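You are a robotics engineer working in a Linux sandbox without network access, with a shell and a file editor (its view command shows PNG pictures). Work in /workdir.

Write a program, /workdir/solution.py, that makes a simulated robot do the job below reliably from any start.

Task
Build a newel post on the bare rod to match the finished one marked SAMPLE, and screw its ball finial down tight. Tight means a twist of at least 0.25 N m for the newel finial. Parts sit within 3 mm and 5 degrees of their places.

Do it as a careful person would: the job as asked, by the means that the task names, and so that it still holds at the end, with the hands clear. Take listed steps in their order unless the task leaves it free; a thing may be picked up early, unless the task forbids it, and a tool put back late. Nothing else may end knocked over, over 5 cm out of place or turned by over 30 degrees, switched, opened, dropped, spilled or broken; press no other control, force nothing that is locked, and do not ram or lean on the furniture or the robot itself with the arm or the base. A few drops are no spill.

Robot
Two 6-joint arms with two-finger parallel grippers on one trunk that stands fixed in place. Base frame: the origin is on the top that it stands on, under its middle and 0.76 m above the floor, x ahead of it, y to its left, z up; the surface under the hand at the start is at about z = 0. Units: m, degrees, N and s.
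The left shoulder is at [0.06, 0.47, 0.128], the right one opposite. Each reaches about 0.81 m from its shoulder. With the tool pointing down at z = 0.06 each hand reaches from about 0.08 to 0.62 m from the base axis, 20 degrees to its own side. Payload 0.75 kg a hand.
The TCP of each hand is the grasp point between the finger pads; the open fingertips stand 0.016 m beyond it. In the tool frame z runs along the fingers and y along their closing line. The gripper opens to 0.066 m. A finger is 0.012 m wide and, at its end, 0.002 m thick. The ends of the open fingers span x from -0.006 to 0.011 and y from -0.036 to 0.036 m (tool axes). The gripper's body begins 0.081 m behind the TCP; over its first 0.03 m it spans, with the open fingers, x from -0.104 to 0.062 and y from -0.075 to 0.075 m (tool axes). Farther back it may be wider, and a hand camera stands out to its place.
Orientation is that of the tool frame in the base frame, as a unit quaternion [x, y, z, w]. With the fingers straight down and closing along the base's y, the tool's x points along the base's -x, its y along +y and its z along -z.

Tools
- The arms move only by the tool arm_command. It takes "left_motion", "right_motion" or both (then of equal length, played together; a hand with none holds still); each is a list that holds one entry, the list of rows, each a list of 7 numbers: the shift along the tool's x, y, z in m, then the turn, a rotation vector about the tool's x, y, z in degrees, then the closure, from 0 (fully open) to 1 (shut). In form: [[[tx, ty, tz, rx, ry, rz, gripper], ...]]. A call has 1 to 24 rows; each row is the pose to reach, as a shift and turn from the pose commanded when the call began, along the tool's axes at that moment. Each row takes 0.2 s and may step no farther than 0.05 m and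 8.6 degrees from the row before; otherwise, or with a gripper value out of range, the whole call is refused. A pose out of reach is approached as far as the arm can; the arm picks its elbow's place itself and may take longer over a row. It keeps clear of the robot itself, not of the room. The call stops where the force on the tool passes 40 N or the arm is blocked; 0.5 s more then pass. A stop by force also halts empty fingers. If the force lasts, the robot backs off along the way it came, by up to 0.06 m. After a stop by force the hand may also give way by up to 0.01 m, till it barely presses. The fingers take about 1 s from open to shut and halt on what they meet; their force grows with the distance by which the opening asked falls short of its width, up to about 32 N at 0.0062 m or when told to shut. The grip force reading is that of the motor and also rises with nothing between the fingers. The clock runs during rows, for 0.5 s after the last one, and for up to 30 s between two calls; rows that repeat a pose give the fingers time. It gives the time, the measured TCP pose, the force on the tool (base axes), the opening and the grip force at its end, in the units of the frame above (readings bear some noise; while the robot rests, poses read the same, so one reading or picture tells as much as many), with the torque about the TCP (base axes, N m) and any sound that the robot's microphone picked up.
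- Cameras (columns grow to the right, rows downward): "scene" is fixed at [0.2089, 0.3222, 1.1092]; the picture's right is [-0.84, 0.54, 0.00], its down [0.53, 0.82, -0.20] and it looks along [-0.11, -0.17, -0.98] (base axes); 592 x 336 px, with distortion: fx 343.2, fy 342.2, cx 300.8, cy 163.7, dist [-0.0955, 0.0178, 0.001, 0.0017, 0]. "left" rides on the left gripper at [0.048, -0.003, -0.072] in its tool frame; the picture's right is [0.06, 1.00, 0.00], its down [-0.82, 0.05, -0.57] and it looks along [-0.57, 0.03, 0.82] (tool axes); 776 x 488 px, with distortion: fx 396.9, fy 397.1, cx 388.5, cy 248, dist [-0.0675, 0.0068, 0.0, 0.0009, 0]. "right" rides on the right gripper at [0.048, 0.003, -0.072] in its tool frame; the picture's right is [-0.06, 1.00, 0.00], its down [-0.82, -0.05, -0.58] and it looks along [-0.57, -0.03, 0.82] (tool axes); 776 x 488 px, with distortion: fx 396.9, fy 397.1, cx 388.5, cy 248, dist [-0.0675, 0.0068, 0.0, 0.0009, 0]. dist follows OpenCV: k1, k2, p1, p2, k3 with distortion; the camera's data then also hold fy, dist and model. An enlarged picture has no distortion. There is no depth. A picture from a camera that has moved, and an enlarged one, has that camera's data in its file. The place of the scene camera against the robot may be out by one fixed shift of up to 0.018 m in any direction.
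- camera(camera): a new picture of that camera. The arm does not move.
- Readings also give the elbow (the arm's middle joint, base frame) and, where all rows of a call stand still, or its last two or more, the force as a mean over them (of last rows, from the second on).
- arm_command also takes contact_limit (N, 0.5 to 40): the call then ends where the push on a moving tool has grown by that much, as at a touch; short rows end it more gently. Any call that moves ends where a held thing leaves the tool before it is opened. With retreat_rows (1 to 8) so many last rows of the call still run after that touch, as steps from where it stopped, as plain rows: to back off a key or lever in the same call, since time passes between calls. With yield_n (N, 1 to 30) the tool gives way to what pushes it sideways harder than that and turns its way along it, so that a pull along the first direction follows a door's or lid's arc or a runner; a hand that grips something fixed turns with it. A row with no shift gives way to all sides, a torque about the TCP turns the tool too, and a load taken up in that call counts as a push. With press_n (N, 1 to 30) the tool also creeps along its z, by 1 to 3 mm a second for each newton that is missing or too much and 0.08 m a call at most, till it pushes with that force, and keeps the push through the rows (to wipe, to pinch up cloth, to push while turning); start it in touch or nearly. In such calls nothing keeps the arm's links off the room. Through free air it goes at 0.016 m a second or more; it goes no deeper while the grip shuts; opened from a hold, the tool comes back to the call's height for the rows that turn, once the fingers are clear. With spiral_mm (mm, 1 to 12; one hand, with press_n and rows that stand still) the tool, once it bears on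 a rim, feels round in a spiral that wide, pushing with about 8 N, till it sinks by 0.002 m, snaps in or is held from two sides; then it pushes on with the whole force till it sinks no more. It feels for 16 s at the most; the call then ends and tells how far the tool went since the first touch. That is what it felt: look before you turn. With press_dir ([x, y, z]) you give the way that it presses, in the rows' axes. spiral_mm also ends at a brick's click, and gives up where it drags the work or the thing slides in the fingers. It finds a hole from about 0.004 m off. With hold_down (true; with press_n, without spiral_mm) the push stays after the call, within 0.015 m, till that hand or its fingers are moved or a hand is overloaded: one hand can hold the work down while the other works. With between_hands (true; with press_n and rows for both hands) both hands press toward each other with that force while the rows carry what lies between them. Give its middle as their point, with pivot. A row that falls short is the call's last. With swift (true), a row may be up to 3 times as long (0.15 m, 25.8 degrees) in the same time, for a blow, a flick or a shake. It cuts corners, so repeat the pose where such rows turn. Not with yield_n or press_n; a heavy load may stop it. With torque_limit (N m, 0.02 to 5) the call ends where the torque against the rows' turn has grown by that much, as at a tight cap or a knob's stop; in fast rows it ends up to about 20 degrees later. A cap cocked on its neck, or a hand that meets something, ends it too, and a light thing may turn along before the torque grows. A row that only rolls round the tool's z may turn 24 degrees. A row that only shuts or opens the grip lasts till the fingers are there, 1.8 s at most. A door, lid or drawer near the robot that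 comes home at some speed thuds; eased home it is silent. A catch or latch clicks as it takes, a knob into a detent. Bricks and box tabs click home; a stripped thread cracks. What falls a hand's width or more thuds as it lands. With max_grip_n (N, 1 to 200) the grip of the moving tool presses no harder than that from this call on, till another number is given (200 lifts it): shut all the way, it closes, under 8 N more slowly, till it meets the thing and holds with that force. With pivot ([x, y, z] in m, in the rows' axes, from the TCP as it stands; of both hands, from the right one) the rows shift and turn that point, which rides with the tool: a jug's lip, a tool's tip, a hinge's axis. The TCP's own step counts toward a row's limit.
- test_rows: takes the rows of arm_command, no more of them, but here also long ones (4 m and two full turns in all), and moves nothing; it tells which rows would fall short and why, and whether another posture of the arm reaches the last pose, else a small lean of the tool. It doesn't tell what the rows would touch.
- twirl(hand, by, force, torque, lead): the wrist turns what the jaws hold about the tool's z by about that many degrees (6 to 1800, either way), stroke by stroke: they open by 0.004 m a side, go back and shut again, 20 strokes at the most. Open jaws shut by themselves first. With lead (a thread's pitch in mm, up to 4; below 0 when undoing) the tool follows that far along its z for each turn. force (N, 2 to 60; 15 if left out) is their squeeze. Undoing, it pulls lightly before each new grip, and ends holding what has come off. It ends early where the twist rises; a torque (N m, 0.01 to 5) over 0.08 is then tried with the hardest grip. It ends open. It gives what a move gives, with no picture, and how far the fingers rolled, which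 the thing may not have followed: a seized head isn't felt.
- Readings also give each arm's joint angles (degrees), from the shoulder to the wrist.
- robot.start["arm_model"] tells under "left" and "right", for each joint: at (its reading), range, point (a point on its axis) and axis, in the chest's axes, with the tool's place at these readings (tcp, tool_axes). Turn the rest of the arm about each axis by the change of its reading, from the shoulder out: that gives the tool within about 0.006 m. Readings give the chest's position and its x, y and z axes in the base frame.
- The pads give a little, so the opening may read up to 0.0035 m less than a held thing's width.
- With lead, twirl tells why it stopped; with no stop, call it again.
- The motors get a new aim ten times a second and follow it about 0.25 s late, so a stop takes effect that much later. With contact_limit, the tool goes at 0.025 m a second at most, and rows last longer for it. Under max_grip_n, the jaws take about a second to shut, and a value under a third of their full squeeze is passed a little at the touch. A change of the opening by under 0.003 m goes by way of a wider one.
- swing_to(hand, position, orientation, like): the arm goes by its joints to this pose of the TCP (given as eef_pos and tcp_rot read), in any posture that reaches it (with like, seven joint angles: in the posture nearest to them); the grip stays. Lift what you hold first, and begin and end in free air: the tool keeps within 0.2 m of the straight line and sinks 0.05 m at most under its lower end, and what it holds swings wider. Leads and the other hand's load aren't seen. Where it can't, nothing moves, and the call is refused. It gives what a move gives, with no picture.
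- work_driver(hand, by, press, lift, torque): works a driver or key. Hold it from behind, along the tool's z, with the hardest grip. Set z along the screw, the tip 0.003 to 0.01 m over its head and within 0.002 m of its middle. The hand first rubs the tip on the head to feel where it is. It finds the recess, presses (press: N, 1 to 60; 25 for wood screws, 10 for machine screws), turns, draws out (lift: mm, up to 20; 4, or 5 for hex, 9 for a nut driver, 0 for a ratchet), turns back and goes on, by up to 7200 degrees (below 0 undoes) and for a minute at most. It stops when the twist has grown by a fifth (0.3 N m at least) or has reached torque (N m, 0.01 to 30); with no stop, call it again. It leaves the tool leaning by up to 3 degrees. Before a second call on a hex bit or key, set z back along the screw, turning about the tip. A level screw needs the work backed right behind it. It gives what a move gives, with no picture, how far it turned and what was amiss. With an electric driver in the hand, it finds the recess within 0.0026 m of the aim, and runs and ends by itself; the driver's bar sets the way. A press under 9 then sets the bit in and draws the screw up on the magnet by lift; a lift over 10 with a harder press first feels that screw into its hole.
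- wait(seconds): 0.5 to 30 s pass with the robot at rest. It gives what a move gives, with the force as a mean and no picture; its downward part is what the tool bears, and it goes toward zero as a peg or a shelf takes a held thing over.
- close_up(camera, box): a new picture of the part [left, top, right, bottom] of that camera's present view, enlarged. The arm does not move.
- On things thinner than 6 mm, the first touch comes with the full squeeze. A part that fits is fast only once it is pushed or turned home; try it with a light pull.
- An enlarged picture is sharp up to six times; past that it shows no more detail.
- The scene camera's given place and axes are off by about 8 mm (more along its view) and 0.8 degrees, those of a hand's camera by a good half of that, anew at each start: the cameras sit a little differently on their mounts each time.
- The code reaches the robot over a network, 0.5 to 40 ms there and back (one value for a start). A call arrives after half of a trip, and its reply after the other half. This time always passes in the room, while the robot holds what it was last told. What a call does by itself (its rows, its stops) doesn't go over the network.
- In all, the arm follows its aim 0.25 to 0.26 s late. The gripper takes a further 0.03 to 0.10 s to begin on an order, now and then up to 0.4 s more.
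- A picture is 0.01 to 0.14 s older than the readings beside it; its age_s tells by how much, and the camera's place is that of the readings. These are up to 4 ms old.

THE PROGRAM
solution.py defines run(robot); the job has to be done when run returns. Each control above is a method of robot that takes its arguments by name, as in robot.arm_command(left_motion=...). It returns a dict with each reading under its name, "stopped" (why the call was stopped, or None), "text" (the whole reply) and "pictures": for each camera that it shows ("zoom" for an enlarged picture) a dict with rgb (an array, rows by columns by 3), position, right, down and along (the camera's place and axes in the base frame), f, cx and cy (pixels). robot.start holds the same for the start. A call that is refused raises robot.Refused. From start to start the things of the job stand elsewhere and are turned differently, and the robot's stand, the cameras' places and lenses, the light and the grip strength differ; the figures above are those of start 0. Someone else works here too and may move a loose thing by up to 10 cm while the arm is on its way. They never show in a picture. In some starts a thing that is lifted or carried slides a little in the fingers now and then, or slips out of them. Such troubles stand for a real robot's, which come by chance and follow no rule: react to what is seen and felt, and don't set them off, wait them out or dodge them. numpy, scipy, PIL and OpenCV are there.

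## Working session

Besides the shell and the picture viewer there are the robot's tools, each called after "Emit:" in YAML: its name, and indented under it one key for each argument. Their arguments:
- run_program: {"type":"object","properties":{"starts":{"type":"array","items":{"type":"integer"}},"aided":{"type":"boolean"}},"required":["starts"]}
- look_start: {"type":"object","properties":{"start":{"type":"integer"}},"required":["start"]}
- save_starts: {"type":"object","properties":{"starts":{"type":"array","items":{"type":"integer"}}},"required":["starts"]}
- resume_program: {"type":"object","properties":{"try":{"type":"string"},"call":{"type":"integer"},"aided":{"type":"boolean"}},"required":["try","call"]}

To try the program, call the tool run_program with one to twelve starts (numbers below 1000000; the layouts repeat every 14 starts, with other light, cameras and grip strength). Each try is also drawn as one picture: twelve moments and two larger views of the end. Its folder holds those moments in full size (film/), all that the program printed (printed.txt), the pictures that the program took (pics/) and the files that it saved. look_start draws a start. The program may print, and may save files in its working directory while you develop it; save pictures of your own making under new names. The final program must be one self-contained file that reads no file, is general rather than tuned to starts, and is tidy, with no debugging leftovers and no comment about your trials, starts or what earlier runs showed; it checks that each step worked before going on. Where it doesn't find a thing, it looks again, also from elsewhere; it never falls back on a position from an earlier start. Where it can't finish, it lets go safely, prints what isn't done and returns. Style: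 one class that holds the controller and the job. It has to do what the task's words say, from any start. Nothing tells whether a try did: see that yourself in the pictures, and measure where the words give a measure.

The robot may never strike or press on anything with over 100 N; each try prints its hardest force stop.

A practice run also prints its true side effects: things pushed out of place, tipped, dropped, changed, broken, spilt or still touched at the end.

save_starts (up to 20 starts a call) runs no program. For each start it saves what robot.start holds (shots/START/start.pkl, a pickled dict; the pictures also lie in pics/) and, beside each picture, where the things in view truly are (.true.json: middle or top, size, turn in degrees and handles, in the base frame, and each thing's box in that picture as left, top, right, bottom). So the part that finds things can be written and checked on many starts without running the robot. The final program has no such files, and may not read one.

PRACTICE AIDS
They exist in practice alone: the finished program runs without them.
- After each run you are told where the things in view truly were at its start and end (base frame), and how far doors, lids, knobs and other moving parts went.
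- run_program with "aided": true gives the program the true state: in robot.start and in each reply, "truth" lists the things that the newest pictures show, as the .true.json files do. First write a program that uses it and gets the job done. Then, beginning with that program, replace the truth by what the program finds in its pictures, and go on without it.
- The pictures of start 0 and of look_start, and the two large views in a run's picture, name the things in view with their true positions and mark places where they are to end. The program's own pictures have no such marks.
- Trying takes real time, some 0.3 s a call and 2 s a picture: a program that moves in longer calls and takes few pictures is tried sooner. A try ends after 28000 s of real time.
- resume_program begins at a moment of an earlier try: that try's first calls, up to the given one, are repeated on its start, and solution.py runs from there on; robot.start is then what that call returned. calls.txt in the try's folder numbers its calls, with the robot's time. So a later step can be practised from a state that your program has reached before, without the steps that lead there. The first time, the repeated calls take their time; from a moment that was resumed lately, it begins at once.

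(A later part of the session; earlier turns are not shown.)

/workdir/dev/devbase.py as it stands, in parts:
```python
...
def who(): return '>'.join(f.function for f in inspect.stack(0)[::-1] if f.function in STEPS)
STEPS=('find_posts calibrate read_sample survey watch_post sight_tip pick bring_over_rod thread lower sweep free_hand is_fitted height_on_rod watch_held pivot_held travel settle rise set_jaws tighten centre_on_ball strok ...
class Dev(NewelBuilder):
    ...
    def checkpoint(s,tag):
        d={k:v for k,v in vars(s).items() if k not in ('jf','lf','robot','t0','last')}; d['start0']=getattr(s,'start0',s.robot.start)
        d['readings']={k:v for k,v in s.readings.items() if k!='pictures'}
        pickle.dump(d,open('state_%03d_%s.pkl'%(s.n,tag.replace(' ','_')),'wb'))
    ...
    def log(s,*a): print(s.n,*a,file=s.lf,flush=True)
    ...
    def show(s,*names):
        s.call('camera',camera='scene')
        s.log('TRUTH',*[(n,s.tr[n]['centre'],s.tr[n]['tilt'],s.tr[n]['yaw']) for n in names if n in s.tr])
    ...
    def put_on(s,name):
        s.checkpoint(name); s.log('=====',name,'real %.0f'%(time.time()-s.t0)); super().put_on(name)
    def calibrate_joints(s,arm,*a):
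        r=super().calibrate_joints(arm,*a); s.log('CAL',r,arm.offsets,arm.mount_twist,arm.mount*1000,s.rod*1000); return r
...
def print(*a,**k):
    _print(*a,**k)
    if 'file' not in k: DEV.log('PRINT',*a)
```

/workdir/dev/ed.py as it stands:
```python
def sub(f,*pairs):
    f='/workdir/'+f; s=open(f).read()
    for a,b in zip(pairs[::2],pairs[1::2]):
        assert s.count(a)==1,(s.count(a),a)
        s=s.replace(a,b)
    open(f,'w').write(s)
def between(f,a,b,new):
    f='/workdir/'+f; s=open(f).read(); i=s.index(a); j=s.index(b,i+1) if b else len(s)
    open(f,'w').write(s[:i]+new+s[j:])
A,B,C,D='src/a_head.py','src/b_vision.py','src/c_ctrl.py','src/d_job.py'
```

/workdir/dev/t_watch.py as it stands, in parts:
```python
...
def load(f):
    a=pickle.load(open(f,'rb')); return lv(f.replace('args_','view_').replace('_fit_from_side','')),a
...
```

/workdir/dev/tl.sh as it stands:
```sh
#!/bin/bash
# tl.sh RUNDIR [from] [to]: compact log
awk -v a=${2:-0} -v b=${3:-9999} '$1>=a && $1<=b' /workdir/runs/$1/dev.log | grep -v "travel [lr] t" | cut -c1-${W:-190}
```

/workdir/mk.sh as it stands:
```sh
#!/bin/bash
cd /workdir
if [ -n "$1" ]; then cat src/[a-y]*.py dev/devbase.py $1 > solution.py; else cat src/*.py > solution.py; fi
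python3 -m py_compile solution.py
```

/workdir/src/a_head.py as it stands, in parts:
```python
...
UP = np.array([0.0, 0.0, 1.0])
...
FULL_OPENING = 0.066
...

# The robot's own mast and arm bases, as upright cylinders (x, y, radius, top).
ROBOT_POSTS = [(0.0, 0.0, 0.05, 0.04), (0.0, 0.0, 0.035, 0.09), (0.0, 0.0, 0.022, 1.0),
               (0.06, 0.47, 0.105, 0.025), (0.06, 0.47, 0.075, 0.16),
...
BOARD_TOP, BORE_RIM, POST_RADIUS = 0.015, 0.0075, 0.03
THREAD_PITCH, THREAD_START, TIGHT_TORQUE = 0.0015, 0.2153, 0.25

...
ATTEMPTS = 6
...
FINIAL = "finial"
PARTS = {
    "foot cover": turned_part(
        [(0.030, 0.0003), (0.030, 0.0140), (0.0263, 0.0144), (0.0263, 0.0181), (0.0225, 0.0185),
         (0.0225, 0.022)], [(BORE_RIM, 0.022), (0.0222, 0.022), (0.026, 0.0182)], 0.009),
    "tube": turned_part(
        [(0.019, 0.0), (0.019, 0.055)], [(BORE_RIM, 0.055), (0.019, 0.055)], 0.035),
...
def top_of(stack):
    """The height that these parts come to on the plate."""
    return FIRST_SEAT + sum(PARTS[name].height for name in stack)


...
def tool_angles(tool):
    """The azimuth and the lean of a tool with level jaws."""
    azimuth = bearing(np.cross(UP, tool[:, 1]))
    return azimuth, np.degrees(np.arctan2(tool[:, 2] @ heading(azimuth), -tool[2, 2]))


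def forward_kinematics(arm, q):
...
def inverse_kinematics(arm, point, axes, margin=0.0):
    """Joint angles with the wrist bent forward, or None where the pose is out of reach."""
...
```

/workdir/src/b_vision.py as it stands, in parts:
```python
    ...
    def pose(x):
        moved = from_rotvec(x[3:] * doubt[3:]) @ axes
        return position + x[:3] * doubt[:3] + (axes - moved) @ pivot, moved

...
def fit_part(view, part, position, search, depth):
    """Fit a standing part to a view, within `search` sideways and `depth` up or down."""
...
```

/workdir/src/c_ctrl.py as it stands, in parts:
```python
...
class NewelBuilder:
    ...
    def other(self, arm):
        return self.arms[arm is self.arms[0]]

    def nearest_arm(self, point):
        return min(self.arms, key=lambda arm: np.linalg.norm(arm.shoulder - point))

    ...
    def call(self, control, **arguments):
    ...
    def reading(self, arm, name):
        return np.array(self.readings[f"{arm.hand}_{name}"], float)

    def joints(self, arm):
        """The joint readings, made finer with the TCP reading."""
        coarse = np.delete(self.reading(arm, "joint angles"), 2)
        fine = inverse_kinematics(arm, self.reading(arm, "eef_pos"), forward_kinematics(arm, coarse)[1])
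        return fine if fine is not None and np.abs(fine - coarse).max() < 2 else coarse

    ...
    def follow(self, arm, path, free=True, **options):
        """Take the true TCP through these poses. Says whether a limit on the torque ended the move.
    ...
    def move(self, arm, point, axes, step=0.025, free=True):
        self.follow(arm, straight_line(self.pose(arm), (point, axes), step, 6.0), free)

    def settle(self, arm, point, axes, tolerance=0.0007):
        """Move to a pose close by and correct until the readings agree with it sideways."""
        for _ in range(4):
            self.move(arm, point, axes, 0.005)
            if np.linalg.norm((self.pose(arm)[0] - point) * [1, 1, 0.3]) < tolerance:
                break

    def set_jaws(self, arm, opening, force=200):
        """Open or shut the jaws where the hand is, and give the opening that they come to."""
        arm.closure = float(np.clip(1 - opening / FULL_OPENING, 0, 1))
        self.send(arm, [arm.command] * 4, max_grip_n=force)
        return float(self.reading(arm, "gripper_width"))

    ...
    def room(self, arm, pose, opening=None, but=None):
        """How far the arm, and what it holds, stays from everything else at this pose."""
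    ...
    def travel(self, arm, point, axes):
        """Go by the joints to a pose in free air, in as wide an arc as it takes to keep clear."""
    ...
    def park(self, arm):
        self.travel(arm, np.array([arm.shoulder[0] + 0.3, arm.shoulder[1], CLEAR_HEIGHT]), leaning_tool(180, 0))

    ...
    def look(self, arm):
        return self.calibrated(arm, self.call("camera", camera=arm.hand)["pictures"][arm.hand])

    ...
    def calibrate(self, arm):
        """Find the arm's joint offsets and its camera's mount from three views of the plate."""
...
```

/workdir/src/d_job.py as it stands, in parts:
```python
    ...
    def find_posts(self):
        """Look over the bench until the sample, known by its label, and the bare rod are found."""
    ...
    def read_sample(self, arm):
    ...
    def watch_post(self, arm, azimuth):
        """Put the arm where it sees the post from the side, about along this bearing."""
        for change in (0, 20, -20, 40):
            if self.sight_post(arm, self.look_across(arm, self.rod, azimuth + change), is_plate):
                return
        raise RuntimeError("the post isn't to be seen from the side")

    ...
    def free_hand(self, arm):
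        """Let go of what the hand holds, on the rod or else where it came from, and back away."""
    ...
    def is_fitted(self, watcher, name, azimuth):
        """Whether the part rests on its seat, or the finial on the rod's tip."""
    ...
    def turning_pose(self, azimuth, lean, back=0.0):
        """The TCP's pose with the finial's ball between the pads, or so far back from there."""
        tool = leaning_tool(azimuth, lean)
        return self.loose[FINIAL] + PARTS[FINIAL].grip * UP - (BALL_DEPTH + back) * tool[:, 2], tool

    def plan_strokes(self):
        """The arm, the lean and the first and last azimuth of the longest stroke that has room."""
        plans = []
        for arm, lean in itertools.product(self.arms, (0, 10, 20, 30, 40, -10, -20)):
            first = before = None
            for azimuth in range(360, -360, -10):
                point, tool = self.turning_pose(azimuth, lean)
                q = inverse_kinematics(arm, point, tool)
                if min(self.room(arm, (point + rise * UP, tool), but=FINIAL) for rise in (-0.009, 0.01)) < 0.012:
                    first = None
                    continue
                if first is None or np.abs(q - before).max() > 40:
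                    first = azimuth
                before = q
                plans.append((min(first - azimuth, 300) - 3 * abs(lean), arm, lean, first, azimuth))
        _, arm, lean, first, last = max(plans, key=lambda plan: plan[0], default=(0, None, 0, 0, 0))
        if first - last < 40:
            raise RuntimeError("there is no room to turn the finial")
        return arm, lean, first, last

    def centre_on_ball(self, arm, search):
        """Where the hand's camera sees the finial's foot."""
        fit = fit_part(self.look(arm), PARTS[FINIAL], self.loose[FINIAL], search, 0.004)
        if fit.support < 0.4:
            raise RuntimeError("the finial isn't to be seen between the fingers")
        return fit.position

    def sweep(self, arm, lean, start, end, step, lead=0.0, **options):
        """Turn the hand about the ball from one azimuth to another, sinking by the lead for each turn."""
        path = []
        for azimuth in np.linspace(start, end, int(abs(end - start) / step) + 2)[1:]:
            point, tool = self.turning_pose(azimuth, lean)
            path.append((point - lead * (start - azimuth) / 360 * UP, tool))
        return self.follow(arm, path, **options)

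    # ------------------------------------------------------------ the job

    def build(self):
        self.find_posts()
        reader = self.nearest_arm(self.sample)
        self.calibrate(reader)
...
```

```bash
cd /workdir; ls runs/022_start1 | grep state; W=330 dev/tl.sh 022_start1 | grep -v -e fit_tip -e fit_from | sed 's/stops so far.*//; s/{.*max_grip_n[^}]*}//' | cut -c1-300
```

```text
state_418_centred.pkl
state_487_end.pkl
399 STROKES right 0 60 -240
401 fit_post [145.1 -10.6   4. ] tip [142.1 -13.3 241. ] yaw 6.2 0.92 rod 0.84 plate 0.98
402 GAP 0.009379425354475973
404 BALL [153.5 -20.3 235.8]
405  r t 611.7 p [153.5 -20.5 304.7] az 62 lean -0.1 F [-6.0, -21.8, -15.6] Mz -0.1 w 66.1 0.1  
406 BALL [154.3 -19.9 235.9]
407  r t 613.2 p [155.8 -17.4 283.3] az 61 lean -0.8 F [5.6, 24.1, 12.8] Mz 0.08 w 66.1 0.0  
408 BALL [154.3 -20.  235.4]
409  r t 614.4 p [154.2 -17.7 274.1] az 61 lean -0.4 F [6.6, 23.6, 11.8] Mz 0.05 w 66.1 0.0  
410 BALL [154.  -20.1 235.4]
411 sweep r t 618.0 p [154.1 -20.  275.7] az 121 lean -0.2 F [3.6, 19.1, 9.5] Mz 0.0 w 66.1 0.1 {'swift': True} 
412 BALL -240 [154.5 -20.  235.2]
413 sweep r t 619.9 p [153.2 -20.2 280.6] az -150 lean 0.1 F [0.7, 5.5, -1.6] Mz -0.04 w 66.1 0.0 {'swift': True} 
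414 BALL -150 [154.4 -19.5 235.1]
415 sweep r t 621.7 p [154.4 -20.1 277.1] az -60 lean 0.1 F [2.1, 2.9, -1.5] Mz -0.01 w 66.1 0.1 {'swift': True} 
416 BALL -60 [153.9 -19.5 235.2]
417 sweep r t 623.8 p [154.  -19.9 277.3] az 60 lean -0.0 F [-0.3, 2.0, -2.5] Mz -0.04 w 66.1 0.2 {'swift': True} 
418 BALL 60 [154.3 -19.8 235.3]
419 settle r t 624.9 p [154.5 -20.5 278.4] az 60 lean 0.1 F [-4.2, -21.1, -13.6] Mz 0.01 w 66.1 0.1  
420 settle r t 625.7 p [154.9 -18.9 274.6] az 60 lean 0.0 F [2.1, 7.3, 7.1] Mz 0.07 w 66.1 0.1  
421 settle r t 626.5 p [153.6 -19.2 275.7] az 60 lean -0.2 F [-0.6, -3.3, -8.6] Mz -0.08 w 66.1 0.0  
422 settle r t 627.2 p [153.4 -19.7 277.4] az 60 lean -0.1 F [-0.6, -2.6, -8.6] Mz -0.08 w 66.1 0.0  
423 set_jaws r t 630.0 p [154.1 -19.8 280.8] az 60 lean 0.4 F [0.4, 2.6, -0.2] Mz 0.0 w 46.6 5.5  
424 sweep r t 635.3 p [154.1 -20.3 280.4] az -121 lean -0.6 F [1.9, 15.6, 9.0] Mz 0.08 w 46.4 4.7 {'torque_limit': 0.15} 
425 sweep r t 638.9 p [153.7 -19.6 280.4] az 121 lean 1.0 F [4.3, 23.0, 14.8] Mz 0.11 w 46.4 4.7 {'torque_limit': 0.15} 
425 
426 set_jaws r t 640.4 p [154.  -20.9 278.7] az 120 lean 0.6 F [2.9, 12.7, 7.4] Mz 0.05 w 60.5 0.1  
427 TRUTH ('finial', [0.139, -0.016, 0.263], 0, -53.0) ('foot plate', [0.139, -0.016, 0.118], 0, -84.0)
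428 GAP 0.007907737681656118 az -239.48112440213504
429 sweep r t 644.4 p [154.7 -18.4 275.9] az 60 lean 0.0 F [-1.5, -5.9, -4.1] Mz -0.05 w 60.5 0.0 {'swift': True} 
430 settle r t 645.3 p [153.5 -18.8 274.4] az 60 lean -0.2 F [5.5, 22.5, 10.8] Mz 0.03 w 60.5 0.1  
431 settle r t 646.0 p [155.1 -19.7 274.4] az 60 lean -0.2 F [2.6, 9.0, 2.5] Mz -0.01 w 60.5 0.0  
432 settle r t 646.8 p [155.1 -19.8 274.6] az 60 lean -0.1 F [4.6, 17.6, 7.8] Mz 0.03 w 60.5 0.1  
433 settle r t 647.5 p [154.6 -19.8 276.5] az 60 lean 0.0 F [1.3, 1.5, -5.4] Mz 0.05 w 60.5 0.0  
434 set_jaws r t 649.7 p [154.  -20.  278.8] az 60 lean 0.2 F [-0.9, -5.0, -6.9] Mz 0.03 w 46.6 8.8  
435 sweep r t 652.9 p [154.2 -19.9 277.6] az 121 lean 0.6 F [0.4, 3.8, 0.1] Mz 0.03 w 46.6 9.3 {'torque_limit': 0.15, 'swift': True} 
435 
436 set_jaws r t 654.4 p [154.  -20.4 277.8] az 120 lean 0.6 F [2.2, 5.6, -0.1] Mz 0.01 w 59.6 0.0  
437 TRUTH ('finial', [0.139, -0.016, 0.261], 0, 9.0) ('foot plate', [0.139, -0.016, 0.118], 0, -84.0)
438 GAP 0.006705629341429736 az -239.35416253214765
439 sweep r t 658.2 p [153.6 -19.4 276.3] az 60 lean 0.0 F [-0.3, -0.8, 2.7] Mz 0.08 w 59.6 0.1 {'swift': True} 
440 settle r t 659.0 p [153.9 -19.8 273.6] az 60 lean -0.1 F [4.1, 23.3, 12.6] Mz 0.03 w 59.6 0.2  
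441 set_jaws r t 661.4 p [154.  -20.3 274.1] az 60 lean -0.1 F [2.1, 10.6, 0.7] Mz 0.01 w 45.4 9.3  
442 sweep r t 668.3 p [154.4 -19.5 273.8] az -121 lean 0.2 F [-0.1, -5.6, 0.2] Mz 0.11 w 45.4 8.7 {'torque_limit': 0.15} 
443 sweep r t 671.9 p [154.5 -18.9 273.5] az 120 lean 0.3 F [-2.4, -11.5, -0.1] Mz 0.08 w 45.4 9.0 {'torque_limit': 0.15} 
443 
444 set_jaws r t 673.4 p [154.6 -18.4 273.6] az 120 lean 0.3 F [-0.6, -6.6, -3.3] Mz 0.07 w 59.7 0.1  
445 TRUTH ('finial', [0.139, -0.016, 0.26], 0, 70.0) ('foot plate', [0.139, -0.016, 0.118], 0, -84.0)
446 GAP 0.005576194493707609 az -239.68153227457287
447 sweep r t 677.2 p [154.3 -19.7 272.5] az 60 lean 0.1 F [1.1, 3.1, -3.0] Mz -0.02 w 59.7 0.0 {'swift': True} 
448 settle r t 678.0 p [153.9 -19.5 272.9] az 60 lean -0.1 F [-3.5, -18.3, -12.9] Mz -0.08 w 59.7 0.0  
449 set_jaws r t 680.7 p [154.4 -19.5 273.4] az 60 lean 0.0 F [-4.6, -13.8, -4.4] Mz -0.1 w 46.7 6.5  
450 sweep r t 684.7 p [154.1 -19.2 271.7] az 121 lean -0.2 F [3.4, 13.5, 12.6] Mz 0.09 w 46.8 6.6 {'torque_limit': 0.15, 'swift': True} 
450 
451 set_jaws r t 686.2 p [154.1 -20.1 271.2] az 120 lean -0.4 F [-0.5, 1.5, 2.6] Mz 0.02 w 59.7 0.1  
452 TRUTH ('finial', [0.139, -0.016, 0.259], 0, 130.0) ('foot plate', [0.139, -0.016, 0.118], 0, -84.0)
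453 GAP 0.004235761418764472 az -239.34063676665528
454 sweep r t 690.0 p [154.2 -19.7 271.7] az 59 lean 0.0 F [2.9, 12.6, 5.0] Mz 0.0 w 59.7 0.0 {'swift': True} 
455 settle r t 690.8 p [154.6 -20.  273.7] az 60 lean 0.1 F [-3.8, -20.3, -12.5] Mz -0.03 w 59.7 0.0  
456 set_jaws r t 692.9 p [154.6 -19.2 273.5] az 60 lean 0.2 F [-3.1, -17.1, -5.7] Mz -0.02 w 46.4 8.7  
457 sweep r t 700.7 p [154.  -20.4 273.1] az -121 lean -0.1 F [1.4, 8.0, 0.2] Mz 0.07 w 46.4 9.2 {'torque_limit': 0.15} 
458 sweep r t 704.2 p [153.7 -19.3 273.2] az 120 lean 0.6 F [1.1, 8.3, -0.4] Mz 0.03 w 45.8 7.2 {'torque_limit': 0.15} 
458 
459 set_jaws r t 705.8 p [153.8 -19.8 273.2] az 120 lean 0.6 F [3.4, 14.7, 7.3] Mz 0.09 w 60.0 0.0  
460 TRUTH ('finial', [0.139, -0.016, 0.258], 0, -163.0) ('foot plate', [0.139, -0.016, 0.118], 0, -84.0)
461 GAP 0.0030015658644847176 az -239.66007398484112
462 sweep r t 709.6 p [155.7 -20.  272.1] az 59 lean 0.2 F [-0.2, -1.9, 1.2] Mz 0.01 w 60.0 0.0 {'swift': True} 
463 settle r t 710.6 p [153.4 -19.3 269.2] az 60 lean 0.0 F [0.7, 1.7, -2.4] Mz -0.08 w 60.0 0.0  
464 settle r t 711.4 p [154.2 -19.9 272.3] az 60 lean 0.0 F [-4.6, -18.7, -11.1] Mz 0.04 w 60.0 0.0  
465 set_jaws r t 713.9 p [154.6 -19.5 272.3] az 60 lean 0.2 F [-0.8, -0.2, 3.5] Mz 0.0 w 46.7 5.9  
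466 sweep r t 717.5 p [154.1 -19.7 271.6] az 121 lean 0.3 F [0.9, 6.4, -1.3] Mz 0.14 w 46.7 5.4 {'torque_limit': 0.15, 'swift': True} 
466 
467 set_jaws r t 719.0 p [153.7 -20.5 271.7] az 120 lean 0.2 F [0.0, -2.6, -5.3] Mz 0.03 w 59.9 0.1  
468 TRUTH ('finial', [0.139, -0.016, 0.256], 0, -102.0) ('foot plate', [0.139, -0.016, 0.118], 0, -84.0)
469 GAP None az -239.12323605816334
470 sweep r t 722.9 p [155.5 -20.1 271.2] az 59 lean 0.1 F [-0.1, -3.8, -0.9] Mz 0.01 w 59.9 0.0 {'swift': True} 
471 settle r t 723.6 p [154.3 -19.6 268. ] az 60 lean -0.1 F [5.0, 23.0, 10.9] Mz -0.05 w 59.9 0.1  
472 set_jaws r t 725.8 p [154.4 -19.9 268.1] az 60 lean -0.1 F [3.9, 11.5, -0.2] Mz -0.01 w 46.9 5.8  
473 sweep r t 733.5 p [154.9 -18.6 267.8] az -121 lean 0.2 F [1.3, -0.7, 3.6] Mz 0.07 w 46.4 5.5 {'torque_limit': 0.15} 
474 sweep r t 737.2 p [155.1 -20.4 267.4] az 121 lean -0.7 F [-0.3, -7.4, -0.3] Mz 0.07 w 45.9 8.0 {'torque_limit': 0.15} 
474 
475 set_jaws r t 738.8 p [154.5 -19.1 267.2] az 120 lean -0.3 F [-1.0, -3.9, -1.3] Mz 0.01 w 59.6 0.0  
476 TRUTH ('finial', [0.139, -0.016, 0.255], 0, -34.0) ('foot plate', [0.139, -0.016, 0.118], 0, -84.0)
477 GAP -0.0001601787807883337 az -239.47757330665752
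478 sweep r t 742.8 p [153.5 -19.6 267.7] az 60 lean -0.2 F [4.4, 19.9, 8.5] Mz 0.01 w 59.6 0.1 {'swift': True} 
479 settle r t 743.5 p [153.5 -19.4 267.8] az 60 lean -0.2 F [2.5, 14.7, 6.3] Mz -0.02 w 59.6 0.1  
480 settle r t 744.3 p [155.3 -19.6 268. ] az 60 lean -0.1 F [2.9, 15.0, 7.4] Mz 0.06 w 59.6 0.1  
481 settle r t 745.0 p [155.2 -19.7 268.2] az 60 lean -0.1 F [6.0, 23.0, 11.7] Mz 0.1 w 59.6 0.1  
482 settle r t 745.8 p [153.8 -19.7 268.2] az 60 lean -0.1 F [4.6, 16.2, 7.5] Mz 0.08 w 59.6 0.2  
483 set_jaws r t 748.1 p [154.4 -19.9 268.4] az 60 lean 0.0 F [3.2, 12.1, 0.6] Mz 0.05 w 46.9 5.9  
484 sweep r t 752.0 p [154.  -20.7 267.3] az -100 lean 0.3 F [-2.4, -10.3, -8.6] Mz -0.22 w 47.0 8.8 {'torque_limit': 0.15, 'swift': True} 
484 : [[1.0, 0.0, 0.0], [0.0, 1.0, 0.0], [0.0, 0.0, 1.0]]
485 set_jaws r t 753.5 p [154.3 -20.5 267.1] az -99 lean 0.3 F [2.4, 9.4, 7.3] Mz -0.02 w 59.7 0.0  
486 TRUTH ('finial', [0.139, -0.016, 0.255], 0, -142.0) ('foot plate', [0.139, -0.016, 0.118], 0, -85.0)
487 GAP 0.00017648167445188934 az -99.98009017659052
488 TRUTH ('finial', [0.139, -0.016, 0.255], 0, -142.0) ('foot plate', [0.139, -0.016, 0.118], 0, -85.0)
488 PRINT real 249
```

```bash
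cd /workdir
grep -E "^(475|484) " runs/022_start1/joints.log; grep "^484 sweep" runs/022_start1/dev.log
cat > dev/e16.py <<'E'
def run(robot):
    d=Dev(robot,pickle.load(open('/workdir/runs/022_start1/state_487_end.pkl','rb')))
    d.n=477; d.readings=robot.start; arm=d.arms[1]; w=d.arms[0]
    c=[l.split() for l in open('/workdir/runs/022_start1/joints.log') if l.startswith('475 ')][0]
    arm.command=forward_kinematics(arm,np.array(c[11:17],float))
    def rep(tag):
        d.call('close_up',camera='left',box=[200,50,570,440]); 
        d.log(tag,'az %.1f'%tool_angles(d.pose(arm)[1])[0],'lag6 %.2f'%(inverse_kinematics(arm,*arm.command)-d.joints(arm))[5],'M',d.readings['right_moment'],[d.tr[n]['yaw'] for n in (FINIAL,'neck ring','foot plate')],d.tr[FINIAL]['foot_top_z'])
    try:
        d.sweep(arm,0,-240,60,24,swift=True)
        d.set_jaws(arm,0)
        az=60; rep('R')
        for k in range(70):
            m=-d.reading(arm,'moment')[2]
            step=10 if k<6 and m<.12 else 4 if m<.12 else 2
            d.sweep(arm,0,az,az-step,1.,free=False); az-=step; rep('R')
            if m>1.0: break
        d.set_jaws(arm,.06); rep('R')
    except RuntimeError as e: print('FAILED',e); d.log(traceback.format_exc())
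    print('real %.0f'%(time.time()-d.t0))
E
./mk.sh dev/e16.py
```

```text
475 r 738.8 0 4 78.167 23.943 48.981 3.9 109.978 137.672 78.533 22.586 47.489 4.102 109.681 139.43 78.186 23.931 49.039 4.1 109.631 137.988
484 r 752.0 1 13 78.102 23.319 49.78 4.303 109.0 -161.59 78.171 23.343 49.968 4.203 109.184 -1.729 78.171 23.343 49.968 4.203 109.184 -1.729
484 sweep r t 752.0 p [154.  -20.7 267.3] az -100 lean 0.3 F [-2.4, -10.3, -8.6] Mz -0.22 w 47.0 8.8 {'torque_limit': 0.15, 'swift': True} stops so far: 3, the hardest at 42 N | stopped in row 9 (right hand): the torque grew by the amount asked; the commanded pose is now the measured one
```

Emit:
resume_program:
  try: "022_start1"
  call: 477
  aided: true

```text
start 1: the program ran to its end; ended at 866 s after 145 calls; force stops 0; side effects: none; picture: runs/023_start1/film.png
truly, at the start (base frame, m): newel foot plate middle [0.139, -0.016, 0.118], turned -84.0 degrees; newel foot cover middle [0.09, 0.125, 0.026], turned -90.0 degrees; newel tube middle [0.16, 0.285, 0.043], turned -90.0 degrees; newel collar middle [0.03, 0.285, 0.023], turned -90.0 degrees; newel urn middle [0.16, 0.2, 0.045], turned -90.0 degrees; newel bead middle [0.078, 0.22, 0.038], turned -90.0 degrees; newel neck ring middle [0.015, 0.165, 0.023], turned -90.0 degrees; newel finial middle [0.17, 0.115, 0.045], turned -90.0 degrees; gear wheel middle [0.512, -0.521, 0.04], turned -90.0 degrees; cement flake middle [0.394, -0.38, 0.002], turned 29.0 degrees; cement flake middle [0.458, -0.39, 0.002], turned 71.0 degrees; cement flake middle [0.448, -0.354, 0.002], turned 48.0 degrees; cement flake middle [0.487, -0.335, 0.002], turned 35.0 degrees; wire end middle [0.461, -0.314, 0.001], turned -47.0 degrees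; cement flake middle [0.426, -0.3, 0.002], turned 13.0 degrees; rusty plate middle [0.296, -0.332, 0.002], turned -90.0 degrees
truly, at the end (base frame, m): newel foot plate middle [0.136, -0.011, 0.118], turned 168.0 degrees; newel foot cover middle [0.135, -0.011, 0.021], turned 7.0 degrees; newel tube middle [0.135, -0.011, 0.059], turned 171.0 degrees; newel collar middle [0.136, -0.012, 0.095], turned 13.0 degrees; newel urn middle [0.136, -0.011, 0.133], turned 127.0 degrees; newel bead middle [0.136, -0.011, 0.186], turned 160.0 degrees; newel neck ring middle [0.135, -0.011, 0.217], turned 151.0 degrees; newel finial middle [0.136, -0.011, 0.254], turned 60.0 degrees; stone chip middle [0.309, 0.058, 0.005], turned -160.0 degrees; stone chip middle [0.29, 0.278, 0.005], turned -32.0 degrees; gate clamp middle [0.348, 0.286, 0.014], turned 176.0 degrees; stone chip middle [0.308, -0.005, 0.003], turned -125.0 degrees; stone chip middle [0.365, 0.015, 0.003], turned -72.0 degrees; pliers middle [0.46, 0.129, 0.006], turned -157.0 degrees; sheet offcut middle [0.252, 0.302, 0.001], turned -90.0 degrees; pliers handle middle [0.46, 0.108, 0.006], turned to 0.0 degrees (shut 0.0, open 32.0)
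truly, parts that move: pliers handle turns from 0 (shut) to 32 (open) degrees: 0 at the start, 0 to 0 on the way, 0 at the end
real 432
```

```bash
cd /workdir; grep " R az" runs/023_start1/dev.log | cut -d' ' -f4- | head -50
```

```text
60.3 lag6 0.89 M [0.11, -0.08, 0.04] [-34.0, -98.0, -84.0] [0.225, 0.285]
50.3 lag6 1.26 M [0.55, -0.03, 0.0] [-44.0, -98.0, -84.0] [0.225, 0.285]
40.5 lag6 1.46 M [0.58, 0.3, 0.06] [-54.0, -98.0, -84.0] [0.225, 0.285]
30.5 lag6 1.47 M [-0.13, 0.19, 0.09] [-64.0, -98.0, -84.0] [0.225, 0.285]
20.7 lag6 1.62 M [0.02, 0.1, 0.09] [-74.0, -98.0, -84.0] [0.225, 0.285]
10.5 lag6 1.42 M [0.72, -0.05, 0.04] [-84.0, -98.0, -84.0] [0.225, 0.285]
0.6 lag6 1.48 M [0.69, -0.08, 0.08] [-94.0, -98.0, -85.0] [0.225, 0.285]
-3.5 lag6 1.38 M [0.74, -0.12, 0.06] [-98.0, -98.0, -85.0] [0.225, 0.285]
-7.3 lag6 1.57 M [0.98, -0.17, 0.12] [-102.0, -98.0, -85.0] [0.225, 0.285]
-11.2 lag6 1.71 M [0.09, -0.1, 0.12] [-106.0, -99.0, -85.0] [0.225, 0.284]
-15.3 lag6 1.62 M [0.21, -0.17, 0.12] [-110.0, -99.0, -85.0] [0.225, 0.284]
-19.1 lag6 1.82 M [0.02, -0.16, 0.17] [-114.0, -99.0, -85.0] [0.225, 0.284]
-22.9 lag6 2.02 M [0.33, -0.24, 0.2] [-118.0, -99.0, -85.0] [0.225, 0.284]
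-27.1 lag6 1.81 M [0.08, -0.21, 0.22] [-122.0, -99.0, -85.0] [0.225, 0.284]
-30.9 lag6 2.03 M [-0.05, -0.17, 0.19] [-126.0, -99.0, -85.0] [0.225, 0.284]
-34.8 lag6 2.13 M [0.83, -0.44, 0.23] [-130.0, -99.0, -85.0] [0.225, 0.284]
-38.9 lag6 2.02 M [0.49, -0.35, 0.28] [-134.0, -99.0, -85.0] [0.225, 0.284]
-42.6 lag6 2.33 M [-0.09, -0.32, 0.28] [-137.0, -99.0, -85.0] [0.225, 0.284]
-46.4 lag6 2.55 M [-0.36, 0.22, 0.4] [-141.0, -100.0, -85.0] [0.225, 0.284]
-50.4 lag6 2.57 M [-0.28, -0.12, 0.37] [-145.0, -100.0, -86.0] [0.225, 0.284]
-54.1 lag6 2.83 M [0.32, -0.02, 0.39] [-149.0, -100.0, -86.0] [0.225, 0.284]
-57.9 lag6 3.02 M [0.43, -0.24, 0.49] [-153.0, -100.0, -86.0] [0.225, 0.284]
-61.8 lag6 3.02 M [-0.45, -0.09, 0.52] [-156.0, -103.0, -88.0] [0.225, 0.284]
-66.4 lag6 2.54 M [0.36, -0.08, 0.35] [-161.0, -107.0, -93.0] [0.225, 0.284]
-69.6 lag6 3.31 M [0.12, -0.46, 0.54] [-164.0, -107.0, -93.0] [0.225, 0.284]
-73.6 lag6 3.35 M [-0.34, -0.1, 0.61] [-168.0, -108.0, -93.0] [0.225, 0.284]
-77.1 lag6 3.80 M [0.38, -0.56, 0.63] [-171.0, -108.0, -93.0] [0.225, 0.284]
-81.3 lag6 3.58 M [0.39, -0.01, 0.69] [-176.0, -109.0, -94.0] [0.225, 0.284]
-85.0 lag6 3.86 M [-0.25, 0.13, 0.72] [-179.0, -111.0, -96.0] [0.225, 0.284]
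-89.9 lag6 2.98 M [0.38, 0.11, 0.53] [176.0, -112.0, -97.0] [0.225, 0.284]
-92.8 lag6 4.12 M [0.11, -0.33, 0.77] [173.0, -113.0, -98.0] [0.225, 0.284]
-96.8 lag6 4.04 M [-0.45, -0.18, 0.78] [170.0, -115.0, -100.0] [0.225, 0.284]
-101.8 lag6 3.04 M [-0.08, 0.16, 0.5] [165.0, -120.0, -105.0] [0.225, 0.284]
-106.6 lag6 2.28 M [0.34, 0.02, 0.32] [160.0, -125.0, -109.0] [0.225, 0.284]
-110.1 lag6 2.72 M [0.33, 0.24, 0.38] [156.0, -128.0, -113.0] [0.225, 0.284]
-114.0 lag6 2.77 M [0.06, 0.1, 0.46] [153.0, -132.0, -117.0] [0.225, 0.284]
-116.7 lag6 4.06 M [0.26, 0.01, 0.81] [150.0, -133.0, -118.0] [0.225, 0.284]
-120.7 lag6 4.05 M [0.39, 0.0, 0.8] [148.0, -134.0, -118.0] [0.225, 0.284]
-124.8 lag6 3.99 M [0.03, 0.05, 0.74] [147.0, -135.0, -120.0] [0.225, 0.284]
-129.4 lag6 3.50 M [0.1, -0.19, 0.65] [145.0, -137.0, -121.0] [0.225, 0.284]
-134.6 lag6 2.37 M [-0.33, 0.17, 0.38] [145.0, -137.0, -121.0] [0.225, 0.284]
-137.7 lag6 3.25 M [0.22, 0.07, 0.59] [145.0, -137.0, -121.0] [0.225, 0.284]
-140.8 lag6 4.17 M [-0.11, -0.08, 0.87] [144.0, -137.0, -121.0] [0.225, 0.284]
-144.4 lag6 4.48 M [-0.36, -0.17, 0.91] [141.0, -138.0, -122.0] [0.225, 0.284]
-148.9 lag6 3.62 M [0.24, 0.24, 0.64] [137.0, -142.0, -126.0] [0.225, 0.284]
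-151.7 lag6 4.91 M [-0.62, 0.06, 1.04] [135.0, -142.0, -126.0] [0.225, 0.284]
-156.2 lag6 4.40 M [0.17, -0.05, 0.9] [130.0, -146.0, -130.0] [0.225, 0.284]
-160.0 lag6 4.66 M [0.19, -0.06, 0.92] [127.0, -149.0, -133.0] [0.225, 0.284]
-164.1 lag6 4.58 M [0.25, -0.04, 0.9] [123.0, -152.0, -136.0] [0.225, 0.284]
-168.3 lag6 4.36 M [0.3, 0.01, 0.85] [119.0, -156.0, -140.0] [0.225, 0.284]
```

```bash
cd /workdir && grep -i -c -e crack -e sound runs/023_start1/dev.log
python3 - <<'E'
exec(open('dev/ed.py').read())
sub(A,'''# The robot's own mast and arm bases, as upright cylinders (x, y, radius, top).
ROBOT_POSTS = [(0.0, 0.0, 0.05, 0.04), (0.0, 0.0, 0.035, 0.09), (0.0, 0.0, 0.022, 1.0),''',
'''# The robot's own mast and arm bases, as upright cylinders (x, y, radius, top). The mast is taken
# stouter than it is, since a hand knows its place against it only to a centimetre.
ROBOT_POSTS = [(0.0, 0.0, 0.055, 0.04), (0.0, 0.0, 0.042, 0.09), (0.0, 0.0, 0.032, 1.0),''',
'THREAD_PITCH, THREAD_START, TIGHT_TORQUE = 0.0015, 0.2153, 0.25','THREAD_PITCH, THREAD_START, FINIAL_START, TIGHT_TORQUE = 0.0015, 0.2153, 0.234, 0.25')
between(D,'    def plan_strokes(',None,'''    def plan_strokes(self):
        """The arm, the lean and the first and last azimuth of the longest stroke that has room."""
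        plans = []
        for arm, lean in itertools.product(self.arms, (0, 10, 20, 30, 40, -10, -20)):
            self.loose[FINIAL] = arm.post.position + FINIAL_START * UP
            first = before = None
            for azimuth in range(360, -360, -10):
                point, tool = self.turning_pose(azimuth, lean)
                q = inverse_kinematics(arm, point, tool)
                if min(self.room(arm, (point + rise * UP, tool), but=FINIAL) for rise in (-0.012, 0.01)) < 0.012:
                    first = None
                    continue
                if first is None or np.abs(q - before).max() > 40:
                    first = azimuth
                before = q
                if 40 <= first - azimuth <= 300:
                    plans.append(SimpleNamespace(arm=arm, lean=lean, first=first, last=azimuth))
        if not plans:
            raise RuntimeError("there is no room to turn the finial")
        return max(plans, key=lambda plan: plan.first - plan.last - 3 * abs(plan.lean))

    def see_ball(self, arm, search):
        fit = fit_part(self.look(arm), PARTS[FINIAL], self.loose[FINIAL], search, 0.004)
        if fit.support < 0.4:
            raise RuntimeError("the finial isn't to be seen between the fingers")
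        self.loose[FINIAL] = fit.position

    def way_to_ball(self, plan):
        """An azimuth of the stroke, and a lean, at which the hand can stand back from the ball."""
        for more, azimuth in itertools.product((0, 10, 20, 30), range(plan.last, plan.first + 1, 10)):
            if self.room(plan.arm, self.turning_pose(azimuth, plan.lean + more, 0.06)) > 0.012:
                return azimuth, plan.lean + more
        raise RuntimeError("there is no way to the finial")

    def reach_ball(self, plan, azimuth, lean):
        """Put the open fingers round the ball, looking again on the way."""
        self.travel(plan.arm, *self.turning_pose(azimuth, lean, 0.06))
        for search, back in ((0.02, 0.03), (0.006, 0.012), (0.004, 0.0)):
            self.see_ball(plan.arm, search)
            self.move(plan.arm, *self.turning_pose(azimuth, lean if back > 0.02 else plan.lean, back), 0.008)

    def sweep(self, plan, end, step, press=None, **options):
        """Turn the hand about the ball to this azimuth. A hand that grips follows the thread and presses down."""
        start = plan.last + (tool_angles(self.pose(plan.arm)[1])[0] - plan.last + 30) % 360 - 30
        path = []
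        for azimuth in np.linspace(start, end, int(abs(end - start) / step) + 2)[1:]:
            point, tool = self.turning_pose(azimuth, plan.lean)
            sink = 0 if press is None else press + THREAD_PITCH * (start - azimuth) / 360
            path.append((point - sink * UP, tool))
        return self.follow(plan.arm, path, free=press is None, swift=step > 8, **options)

    def regrip(self, plan, azimuth, force):
        """Take hold of the ball afresh. Gives the twist that the joints' friction alone shows."""
        self.sweep(plan, min(azimuth + 6, plan.first), 24)
        self.see_ball(plan.arm, 0.003)
        self.sweep(plan, azimuth, 2)
        idle = self.twist(plan)
        self.settle(plan.arm, *self.turning_pose(azimuth, plan.lean), 0.0015)
        if abs(self.set_jaws(plan.arm, 0, force) + 0.001 - 2 * PARTS[FINIAL].radius) > 0.004:
            raise RuntimeError("the jaws didn't close on the ball")
        return idle

    def twist(self, plan):
        """The torque against screwing down, as the wrist's last joint bears it."""
        axis = self.pose(plan.arm)[1][:, 2]
        return self.reading(plan.arm, "moment") @ axis / axis[2]

    def finial_gap(self, watcher):
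        gap = self.height_on_rod(watcher, FINIAL)
        if gap is None:
            raise RuntimeError("the finial isn't to be seen on the rod")
        return gap

    def run_down(self, plan, gap, force):
        """Turn the finial with a light grip, stroke by stroke, until it meets its seat."""
        seat, stroke = self.loose[FINIAL][2] - gap, plan.first - plan.last
        for turned in range(0, 3600, stroke):
            self.regrip(plan, plan.first, force)
            left = self.loose[FINIAL][2] - seat
            if gap - left < THREAD_PITCH * turned / 720 - 0.002:
                raise RuntimeError("the finial doesn't go down the thread")
            resisted = self.sweep(plan, plan.last, 24 if left > 0.003 else 6, 0.002, torque_limit=0.15)
            if resisted and left > 0.003:
                self.sweep(plan, plan.first, 6, 0.002)
            self.set_jaws(plan.arm, 0.06)
            if resisted and left <= 0.003:
                return
        raise RuntimeError("the finial didn't meet its seat")

    def wring(self, plan):
        """With a firm grip, turn on in small steps until the twist is well over the one asked for.

        The hand presses down the while, which keeps the plate from turning on the bench.
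        """
        idle, twists = self.regrip(plan, plan.first - 6, 200), [0.0]
        for azimuth in range(plan.first - 10, max(plan.last, plan.first - 90), -4):
            self.sweep(plan, azimuth, 2, min(0.004 + 0.001 * len(twists), 0.012))
            twists.append(self.twist(plan) - idle)
            if min(twists[-2:]) > 1.5 * TIGHT_TORQUE:
                return twists[-1]
        raise RuntimeError(f"the finial's twist rose to only {max(twists):.2f} N m")

    def tighten(self, force):
        """Screw the finial down from wherever it is on the thread, and give the twist that it took."""
        self.loose[FINIAL] = self.rod + FINIAL_START * UP
        for arm in sorted(self.arms, key=lambda arm: np.linalg.norm(self.pose(arm)[0] - self.loose[FINIAL])):
            self.watch_post(arm, arm.side * 50)
        plan = self.plan_strokes()
        arm, watcher = plan.arm, self.other(plan.arm)
        gap = self.finial_gap(watcher)
        self.loose[FINIAL] = arm.post.position + (top_of(self.stack) + gap) * UP
        way_in = self.way_to_ball(plan)
        self.reach_ball(plan, *way_in)
        try:
            self.run_down(plan, gap, force)
            twist = self.wring(plan)
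        finally:
            self.set_jaws(arm, FULL_OPENING)
            self.sweep(plan, way_in[0], 24)
            self.move(arm, *self.turning_pose(*way_in, 0.06), 0.008)
        self.park(arm)
        if self.finial_gap(watcher) > 0.001:
            raise RuntimeError("the finial is tight on the thread but not down on its seat")
        return twist

    def fit_finial(self):
        """Put the finial on and screw it down, starting over whenever something goes amiss."""
        self.put_on(FINIAL)
        for attempt in range(ATTEMPTS):
            try:
                return self.tighten(8 + 4 * attempt)
            except RuntimeError as trouble:
                print(f"Setback: {trouble}.")
            watcher = max(self.arms, key=lambda arm: np.linalg.norm(self.pose(arm)[0] - self.rod))
            if not self.is_fitted(watcher, FINIAL, watcher.side * 50):
                del self.loose[FINIAL]
                self.put_on(FINIAL)
        raise RuntimeError("the finial couldn't be screwed down tight")

    # ------------------------------------------------------------ the job

    def build(self):
        self.find_posts()
        reader = self.nearest_arm(self.sample)
        self.calibrate(reader)
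        self.read_sample(reader)
        self.calibrate(self.other(reader))
        for name in self.order[:-1]:
            self.put_on(name)
            self.stack.append(name)
        return self.fit_finial()

    def run(self):
        try:
            twist = self.build()
            print(f"The post is built, and its finial is screwed down with {twist:.2f} N m.")
        except RuntimeError as trouble:
            missing = ", ".join(name for name in self.order if name not in self.stack)
            print(f"Giving up: {trouble}. Not done: {missing}.")
        for arm in self.arms:
            try:
                if arm.held:
                    self.free_hand(arm)
                self.park(arm)
            except RuntimeError as trouble:
                print(f"The {arm.hand} arm stays where it is: {trouble}.")
''')
sub('dev/devbase.py','''    def calibrate_joints(s''','''    def tighten(s,f):
        s.checkpoint('tighten'); s.log('===== tighten real %.0f'%(time.time()-s.t0)); return super().tighten(f)
    def plan_strokes(s):
        p=super().plan_strokes(); s.log('STROKES',p.arm.hand,p.lean,p.first,p.last); return p
    def see_ball(s,arm,search):
        super().see_ball(arm,search); s.log('BALL',s.loose[FINIAL]*1000,[(s.tr[n]['yaw'],s.tr[n]['foot_top_z'][0]) for n in (FINIAL,'foot plate')])
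    def twist(s,p):
        t=super().twist(p); s.log('TWIST %.2f'%t); return t
    def height_on_rod(s,w,name):
        h=super().height_on_rod(w,name); s.log('HEIGHT',name,h and round(h*1000,1)); return h
    def calibrate_joints(s''','lower sweep','lower sweep regrip run_down wring reach_ball')
E
cat > dev/e13.py <<'E'
def run(robot):
    d=Dev(robot)
    try: d.run()
    except Exception as e: print('CRASH',repr(e)); d.log(traceback.format_exc())
    d.checkpoint('end'); d.show(*PARTS,'foot plate'); print('real %.0f'%(time.time()-d.t0))
E
cat > dev/sm.sh <<'E'
#!/bin/bash
# sm.sh RUNPREFIX: one-screen summary of each run
for d in /workdir/runs/$1*; do echo "## $(basename $d) $(tail -1 $d/calls.txt)"; grep -E "^[0-9]+ (=====|PRINT|PLAN|STROKES|MOVED|HEIGHT|CAL False)" $d/dev.log | grep -v -E "${X:-xxxx}" | sed 's/ (the readings are.*//; s/ real [0-9]*//' | cut -c1-${W:-130} | awk '/=====/{printf "\n"} {printf "%s; ",$0} END{print ""}'; grep TWIST $d/dev.log | tail -8 | awk '{printf "%s ",$3} END{print ""}'; done
E
chmod +x dev/sm.sh; ./mk.sh dev/e13.py
```

```text
0
```

Emit:
run_program:
  starts: [3,5]
  aided: true

```text
start 3: the program ran to its end; ended at 772 s after 486 calls; force stops 0; side effects: none; picture: runs/024_start3/film.png
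truly, at the start (base frame, m): newel foot plate middle [0.139, -0.037, 0.118], turned -95.0 degrees; newel foot cover middle [0.09, 0.13, 0.026], turned -81.0 degrees; newel tube middle [0.133, 0.299, 0.043], turned -81.0 degrees; newel collar middle [0.005, 0.279, 0.023], turned -81.0 degrees; newel urn middle [0.147, 0.216, 0.045], turned -81.0 degrees; newel bead middle [0.063, 0.222, 0.038], turned -81.0 degrees; newel neck ring middle [0.01, 0.158, 0.023], turned -81.0 degrees; newel finial middle [0.171, 0.133, 0.045], turned -81.0 degrees; gear wheel middle [0.512, -0.521, 0.04], turned -90.0 degrees; clamp nut middle [0.34, 0.317, 0.03], turned -6.0 degrees; cement flake middle [0.394, -0.38, 0.002], turned 29.0 degrees; gate clamp middle [0.374, 0.335, 0.026], turned -6.0 degrees; cement flake middle [0.458, -0.39, 0.002], turned 71.0 degrees; cement flake middle [0.448, -0.354, 0.002], turned 48.0 degrees; cement flake middle [0.482, -0.376, 0.002], turned -57.0 degrees; clamp nut middle [0.383, 0.306, 0.016], turned 176.0 degrees
truly, at the end (base frame, m): newel foot plate middle [0.139, -0.039, 0.118], turned -95.0 degrees; newel foot cover middle [0.139, -0.039, 0.021], turned 124.0 degrees; newel tube middle [0.14, -0.039, 0.059], turned -62.0 degrees; newel collar middle [0.139, -0.04, 0.095], turned 108.0 degrees; newel urn middle [0.139, -0.039, 0.133], turned -111.0 degrees; newel bead middle [0.139, -0.039, 0.186], turned -79.0 degrees; newel neck ring middle [0.139, -0.039, 0.217], turned -81.0 degrees; newel finial middle [0.139, -0.039, 0.255], turned -156.0 degrees; gate clamp middle [0.374, 0.335, 0.026], turned -6.0 degrees; gear wheel middle [0.512, -0.521, 0.04], turned -90.0 degrees; clamp nut middle [0.34, 0.317, 0.03], turned -6.0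 degrees; cement flake middle [0.394, -0.38, 0.002], turned 29.0 degrees; cement flake middle [0.458, -0.39, 0.002], turned 71.0 degrees; finished sample post middle [0.124, -0.318, 0.143], turned -75.0 degrees; cement flake middle [0.448, -0.354, 0.002], turned 48.0 degrees; stone chip middle [0.304, 0.342, 0.004], turned -27.0 degrees
Setback: the foot cover slipped out of the fingers.
Setback: the left arm was stopped: a pose was out of reach.
Setback: the tube slipped out of the fingers.
The post is built, and its finial is screwed down with 0.51 N m.
real 1395

start 5: the program ran to its end; ended at 506 s after 366 calls; force stops 0; side effects: none; picture: runs/024_start5/film.png
truly, at the start (base frame, m): newel foot plate middle [0.156, -0.011, 0.118], turned -90.0 degrees; newel foot cover middle [0.09, 0.125, 0.026], turned -90.0 degrees; newel tube middle [0.16, 0.285, 0.043], turned -90.0 degrees; newel collar middle [0.03, 0.285, 0.023], turned -90.0 degrees; newel urn middle [0.16, 0.2, 0.045], turned -90.0 degrees; newel bead middle [0.078, 0.22, 0.038], turned -90.0 degrees; newel neck ring middle [0.015, 0.165, 0.023], turned -90.0 degrees; newel finial middle [0.17, 0.115, 0.045], turned -90.0 degrees; gear wheel middle [0.512, -0.521, 0.04], turned -90.0 degrees; cement flake middle [0.394, -0.38, 0.002], turned 29.0 degrees; cement flake middle [0.458, -0.39, 0.002], turned 71.0 degrees; cement flake middle [0.448, -0.354, 0.002], turned 48.0 degrees; cement flake middle [0.482, -0.376, 0.002], turned -57.0 degrees; wire end middle [0.461, -0.314, 0.001], turned -47.0 degrees; cement flake middle [0.426, -0.3, 0.002], turned 13.0 degrees; rusty plate middle [0.296, -0.332, 0.002], turned -90.0 degrees
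truly, at the end (base frame, m): 
Setback: the urn stuck on the rod.
Setback: there is no way to the finial.
Setback: there is no way to the finial.
Setback: there is no way to the finial.
Setback: there is no way to the finial.
Setback: there is no way to the finial.
Setback: there is no way to the finial.
Giving up: the finial couldn't be screwed down tight. Not done: finial.
real 943
```

```bash
cd /workdir
dev/sm.sh 024
```

```text
## 024_start3 486 771.9 s camera

21 ===== foot cover; 27 PLAN foot cover rod az -135 grip 0 35 room 14.1; 46 PRINT Setback: the foot cover slipped out of the fingers.; 55 PLAN foot cover rod az -135 grip 20 30 room 18.9; 101 HEIGHT foot cover -0.5; 
101 ===== tube; 107 PLAN tube rod az -136 grip -125 44 room 14.1; 119 PRINT Setback: the left arm was stopped: a pose was out of reach.; 127 PLAN tube rod az -135 grip -145 44 room 25.8; 144 PRINT Setback: the tube slipped out of the fingers.; 148 PLAN tube rod az -135 grip -160 44 room 21.1; 188 HEIGHT tube -0.2; 
188 ===== collar; 190 PLAN collar rod az -136 grip 35 40 room 14.3; 234 HEIGHT collar -0.6; 
234 ===== urn; 236 PLAN urn rod az -136 grip -105 44 room 15.4; 251 MOVED urn [0.147, 0.216, 0.045] -> [0.15, 0.215, 0.045] tilt 0 yaw -80.0; 275 HEIGHT urn 1.0; 
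275 ===== bead; 277 PLAN bead rod az -136 grip -135 44 room 20.0; 315 HEIGHT bead 1.4; 
315 ===== neck ring; 317 PLAN neck ring rod az -136 grip -130 40 room 22.3; 354 HEIGHT neck ring 1.5; 
354 ===== finial; 356 PLAN finial rod az -136 grip -105 44 room 36.5; 392 HEIGHT finial 9.3; 
392 ===== tighten; 397 STROKES right -10 70 -230; 398 HEIGHT finial 9.2; 483 HEIGHT finial 0.5; 483 PRINT The post is built, and its finial is screwed down with 0.51 N m.; 486 PRINT; 
-0.01 0.18 0.26 0.27 0.31 0.35 0.45 0.50 
## 024_start5 366 506.1 s camera

23 ===== foot cover; 25 PLAN foot cover rod az -159 grip -5 40 room 15.0; 70 HEIGHT foot cover -1.6; 
70 ===== tube; 72 PLAN tube rod az -134 grip -120 44 room 16.6; 112 HEIGHT tube -0.9; 
112 ===== collar; 114 PLAN collar rod az -134 grip 25 40 room 14.1; 157 HEIGHT collar -4.2; 
157 ===== urn; 159 PLAN urn rod az -134 grip -105 44 room 19.0; 197 PRINT Setback: the urn stuck on the rod.; 203 HEIGHT urn 0.8; 
203 ===== bead; 205 PLAN bead rod az -134 grip -135 44 room 20.9; 242 HEIGHT bead 1.3; 
242 ===== neck ring; 244 PLAN neck ring rod az -134 grip -135 40 room 22.3; 279 HEIGHT neck ring 1.2; 
279 ===== finial; 281 PLAN finial rod az -134 grip -110 44 room 36.5; 314 HEIGHT finial 9.1; 
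314 ===== tighten; 319 STROKES left -10 170 30; 320 HEIGHT finial 9.4; 320 PRINT Setback: there is no way to the finial.; 323 HEIGHT finial 9.2; 
323 ===== tighten; 327 STROKES left -10 170 30; 328 HEIGHT finial 9.4; 328 PRINT Setback: there is no way to the finial.; 331 HEIGHT finial 9.1; 
331 ===== tighten; 335 STROKES left -10 170 30; 336 HEIGHT finial 9.3; 336 PRINT Setback: there is no way to the finial.; 339 HEIGHT finial 9.3; 
339 ===== tighten; 343 STROKES left -10 170 30; 344 HEIGHT finial 9.4; 344 PRINT Setback: there is no way to the finial.; 347 HEIGHT finial 9.3; 
347 ===== tighten; 351 STROKES left -10 170 30; 352 HEIGHT finial 9.3; 352 PRINT Setback: there is no way to the finial.; 355 HEIGHT finial 9.3; 
355 ===== tighten; 359 STROKES left -10 170 30; 360 HEIGHT finial 9.3; 360 PRINT Setback: there is no way to the finial.; 363 HEIGHT finial 9.3; 363 PRINT Giving up: the finial couldn't be screwed down tight. Not done: finial.; 366 PRINT; 
```

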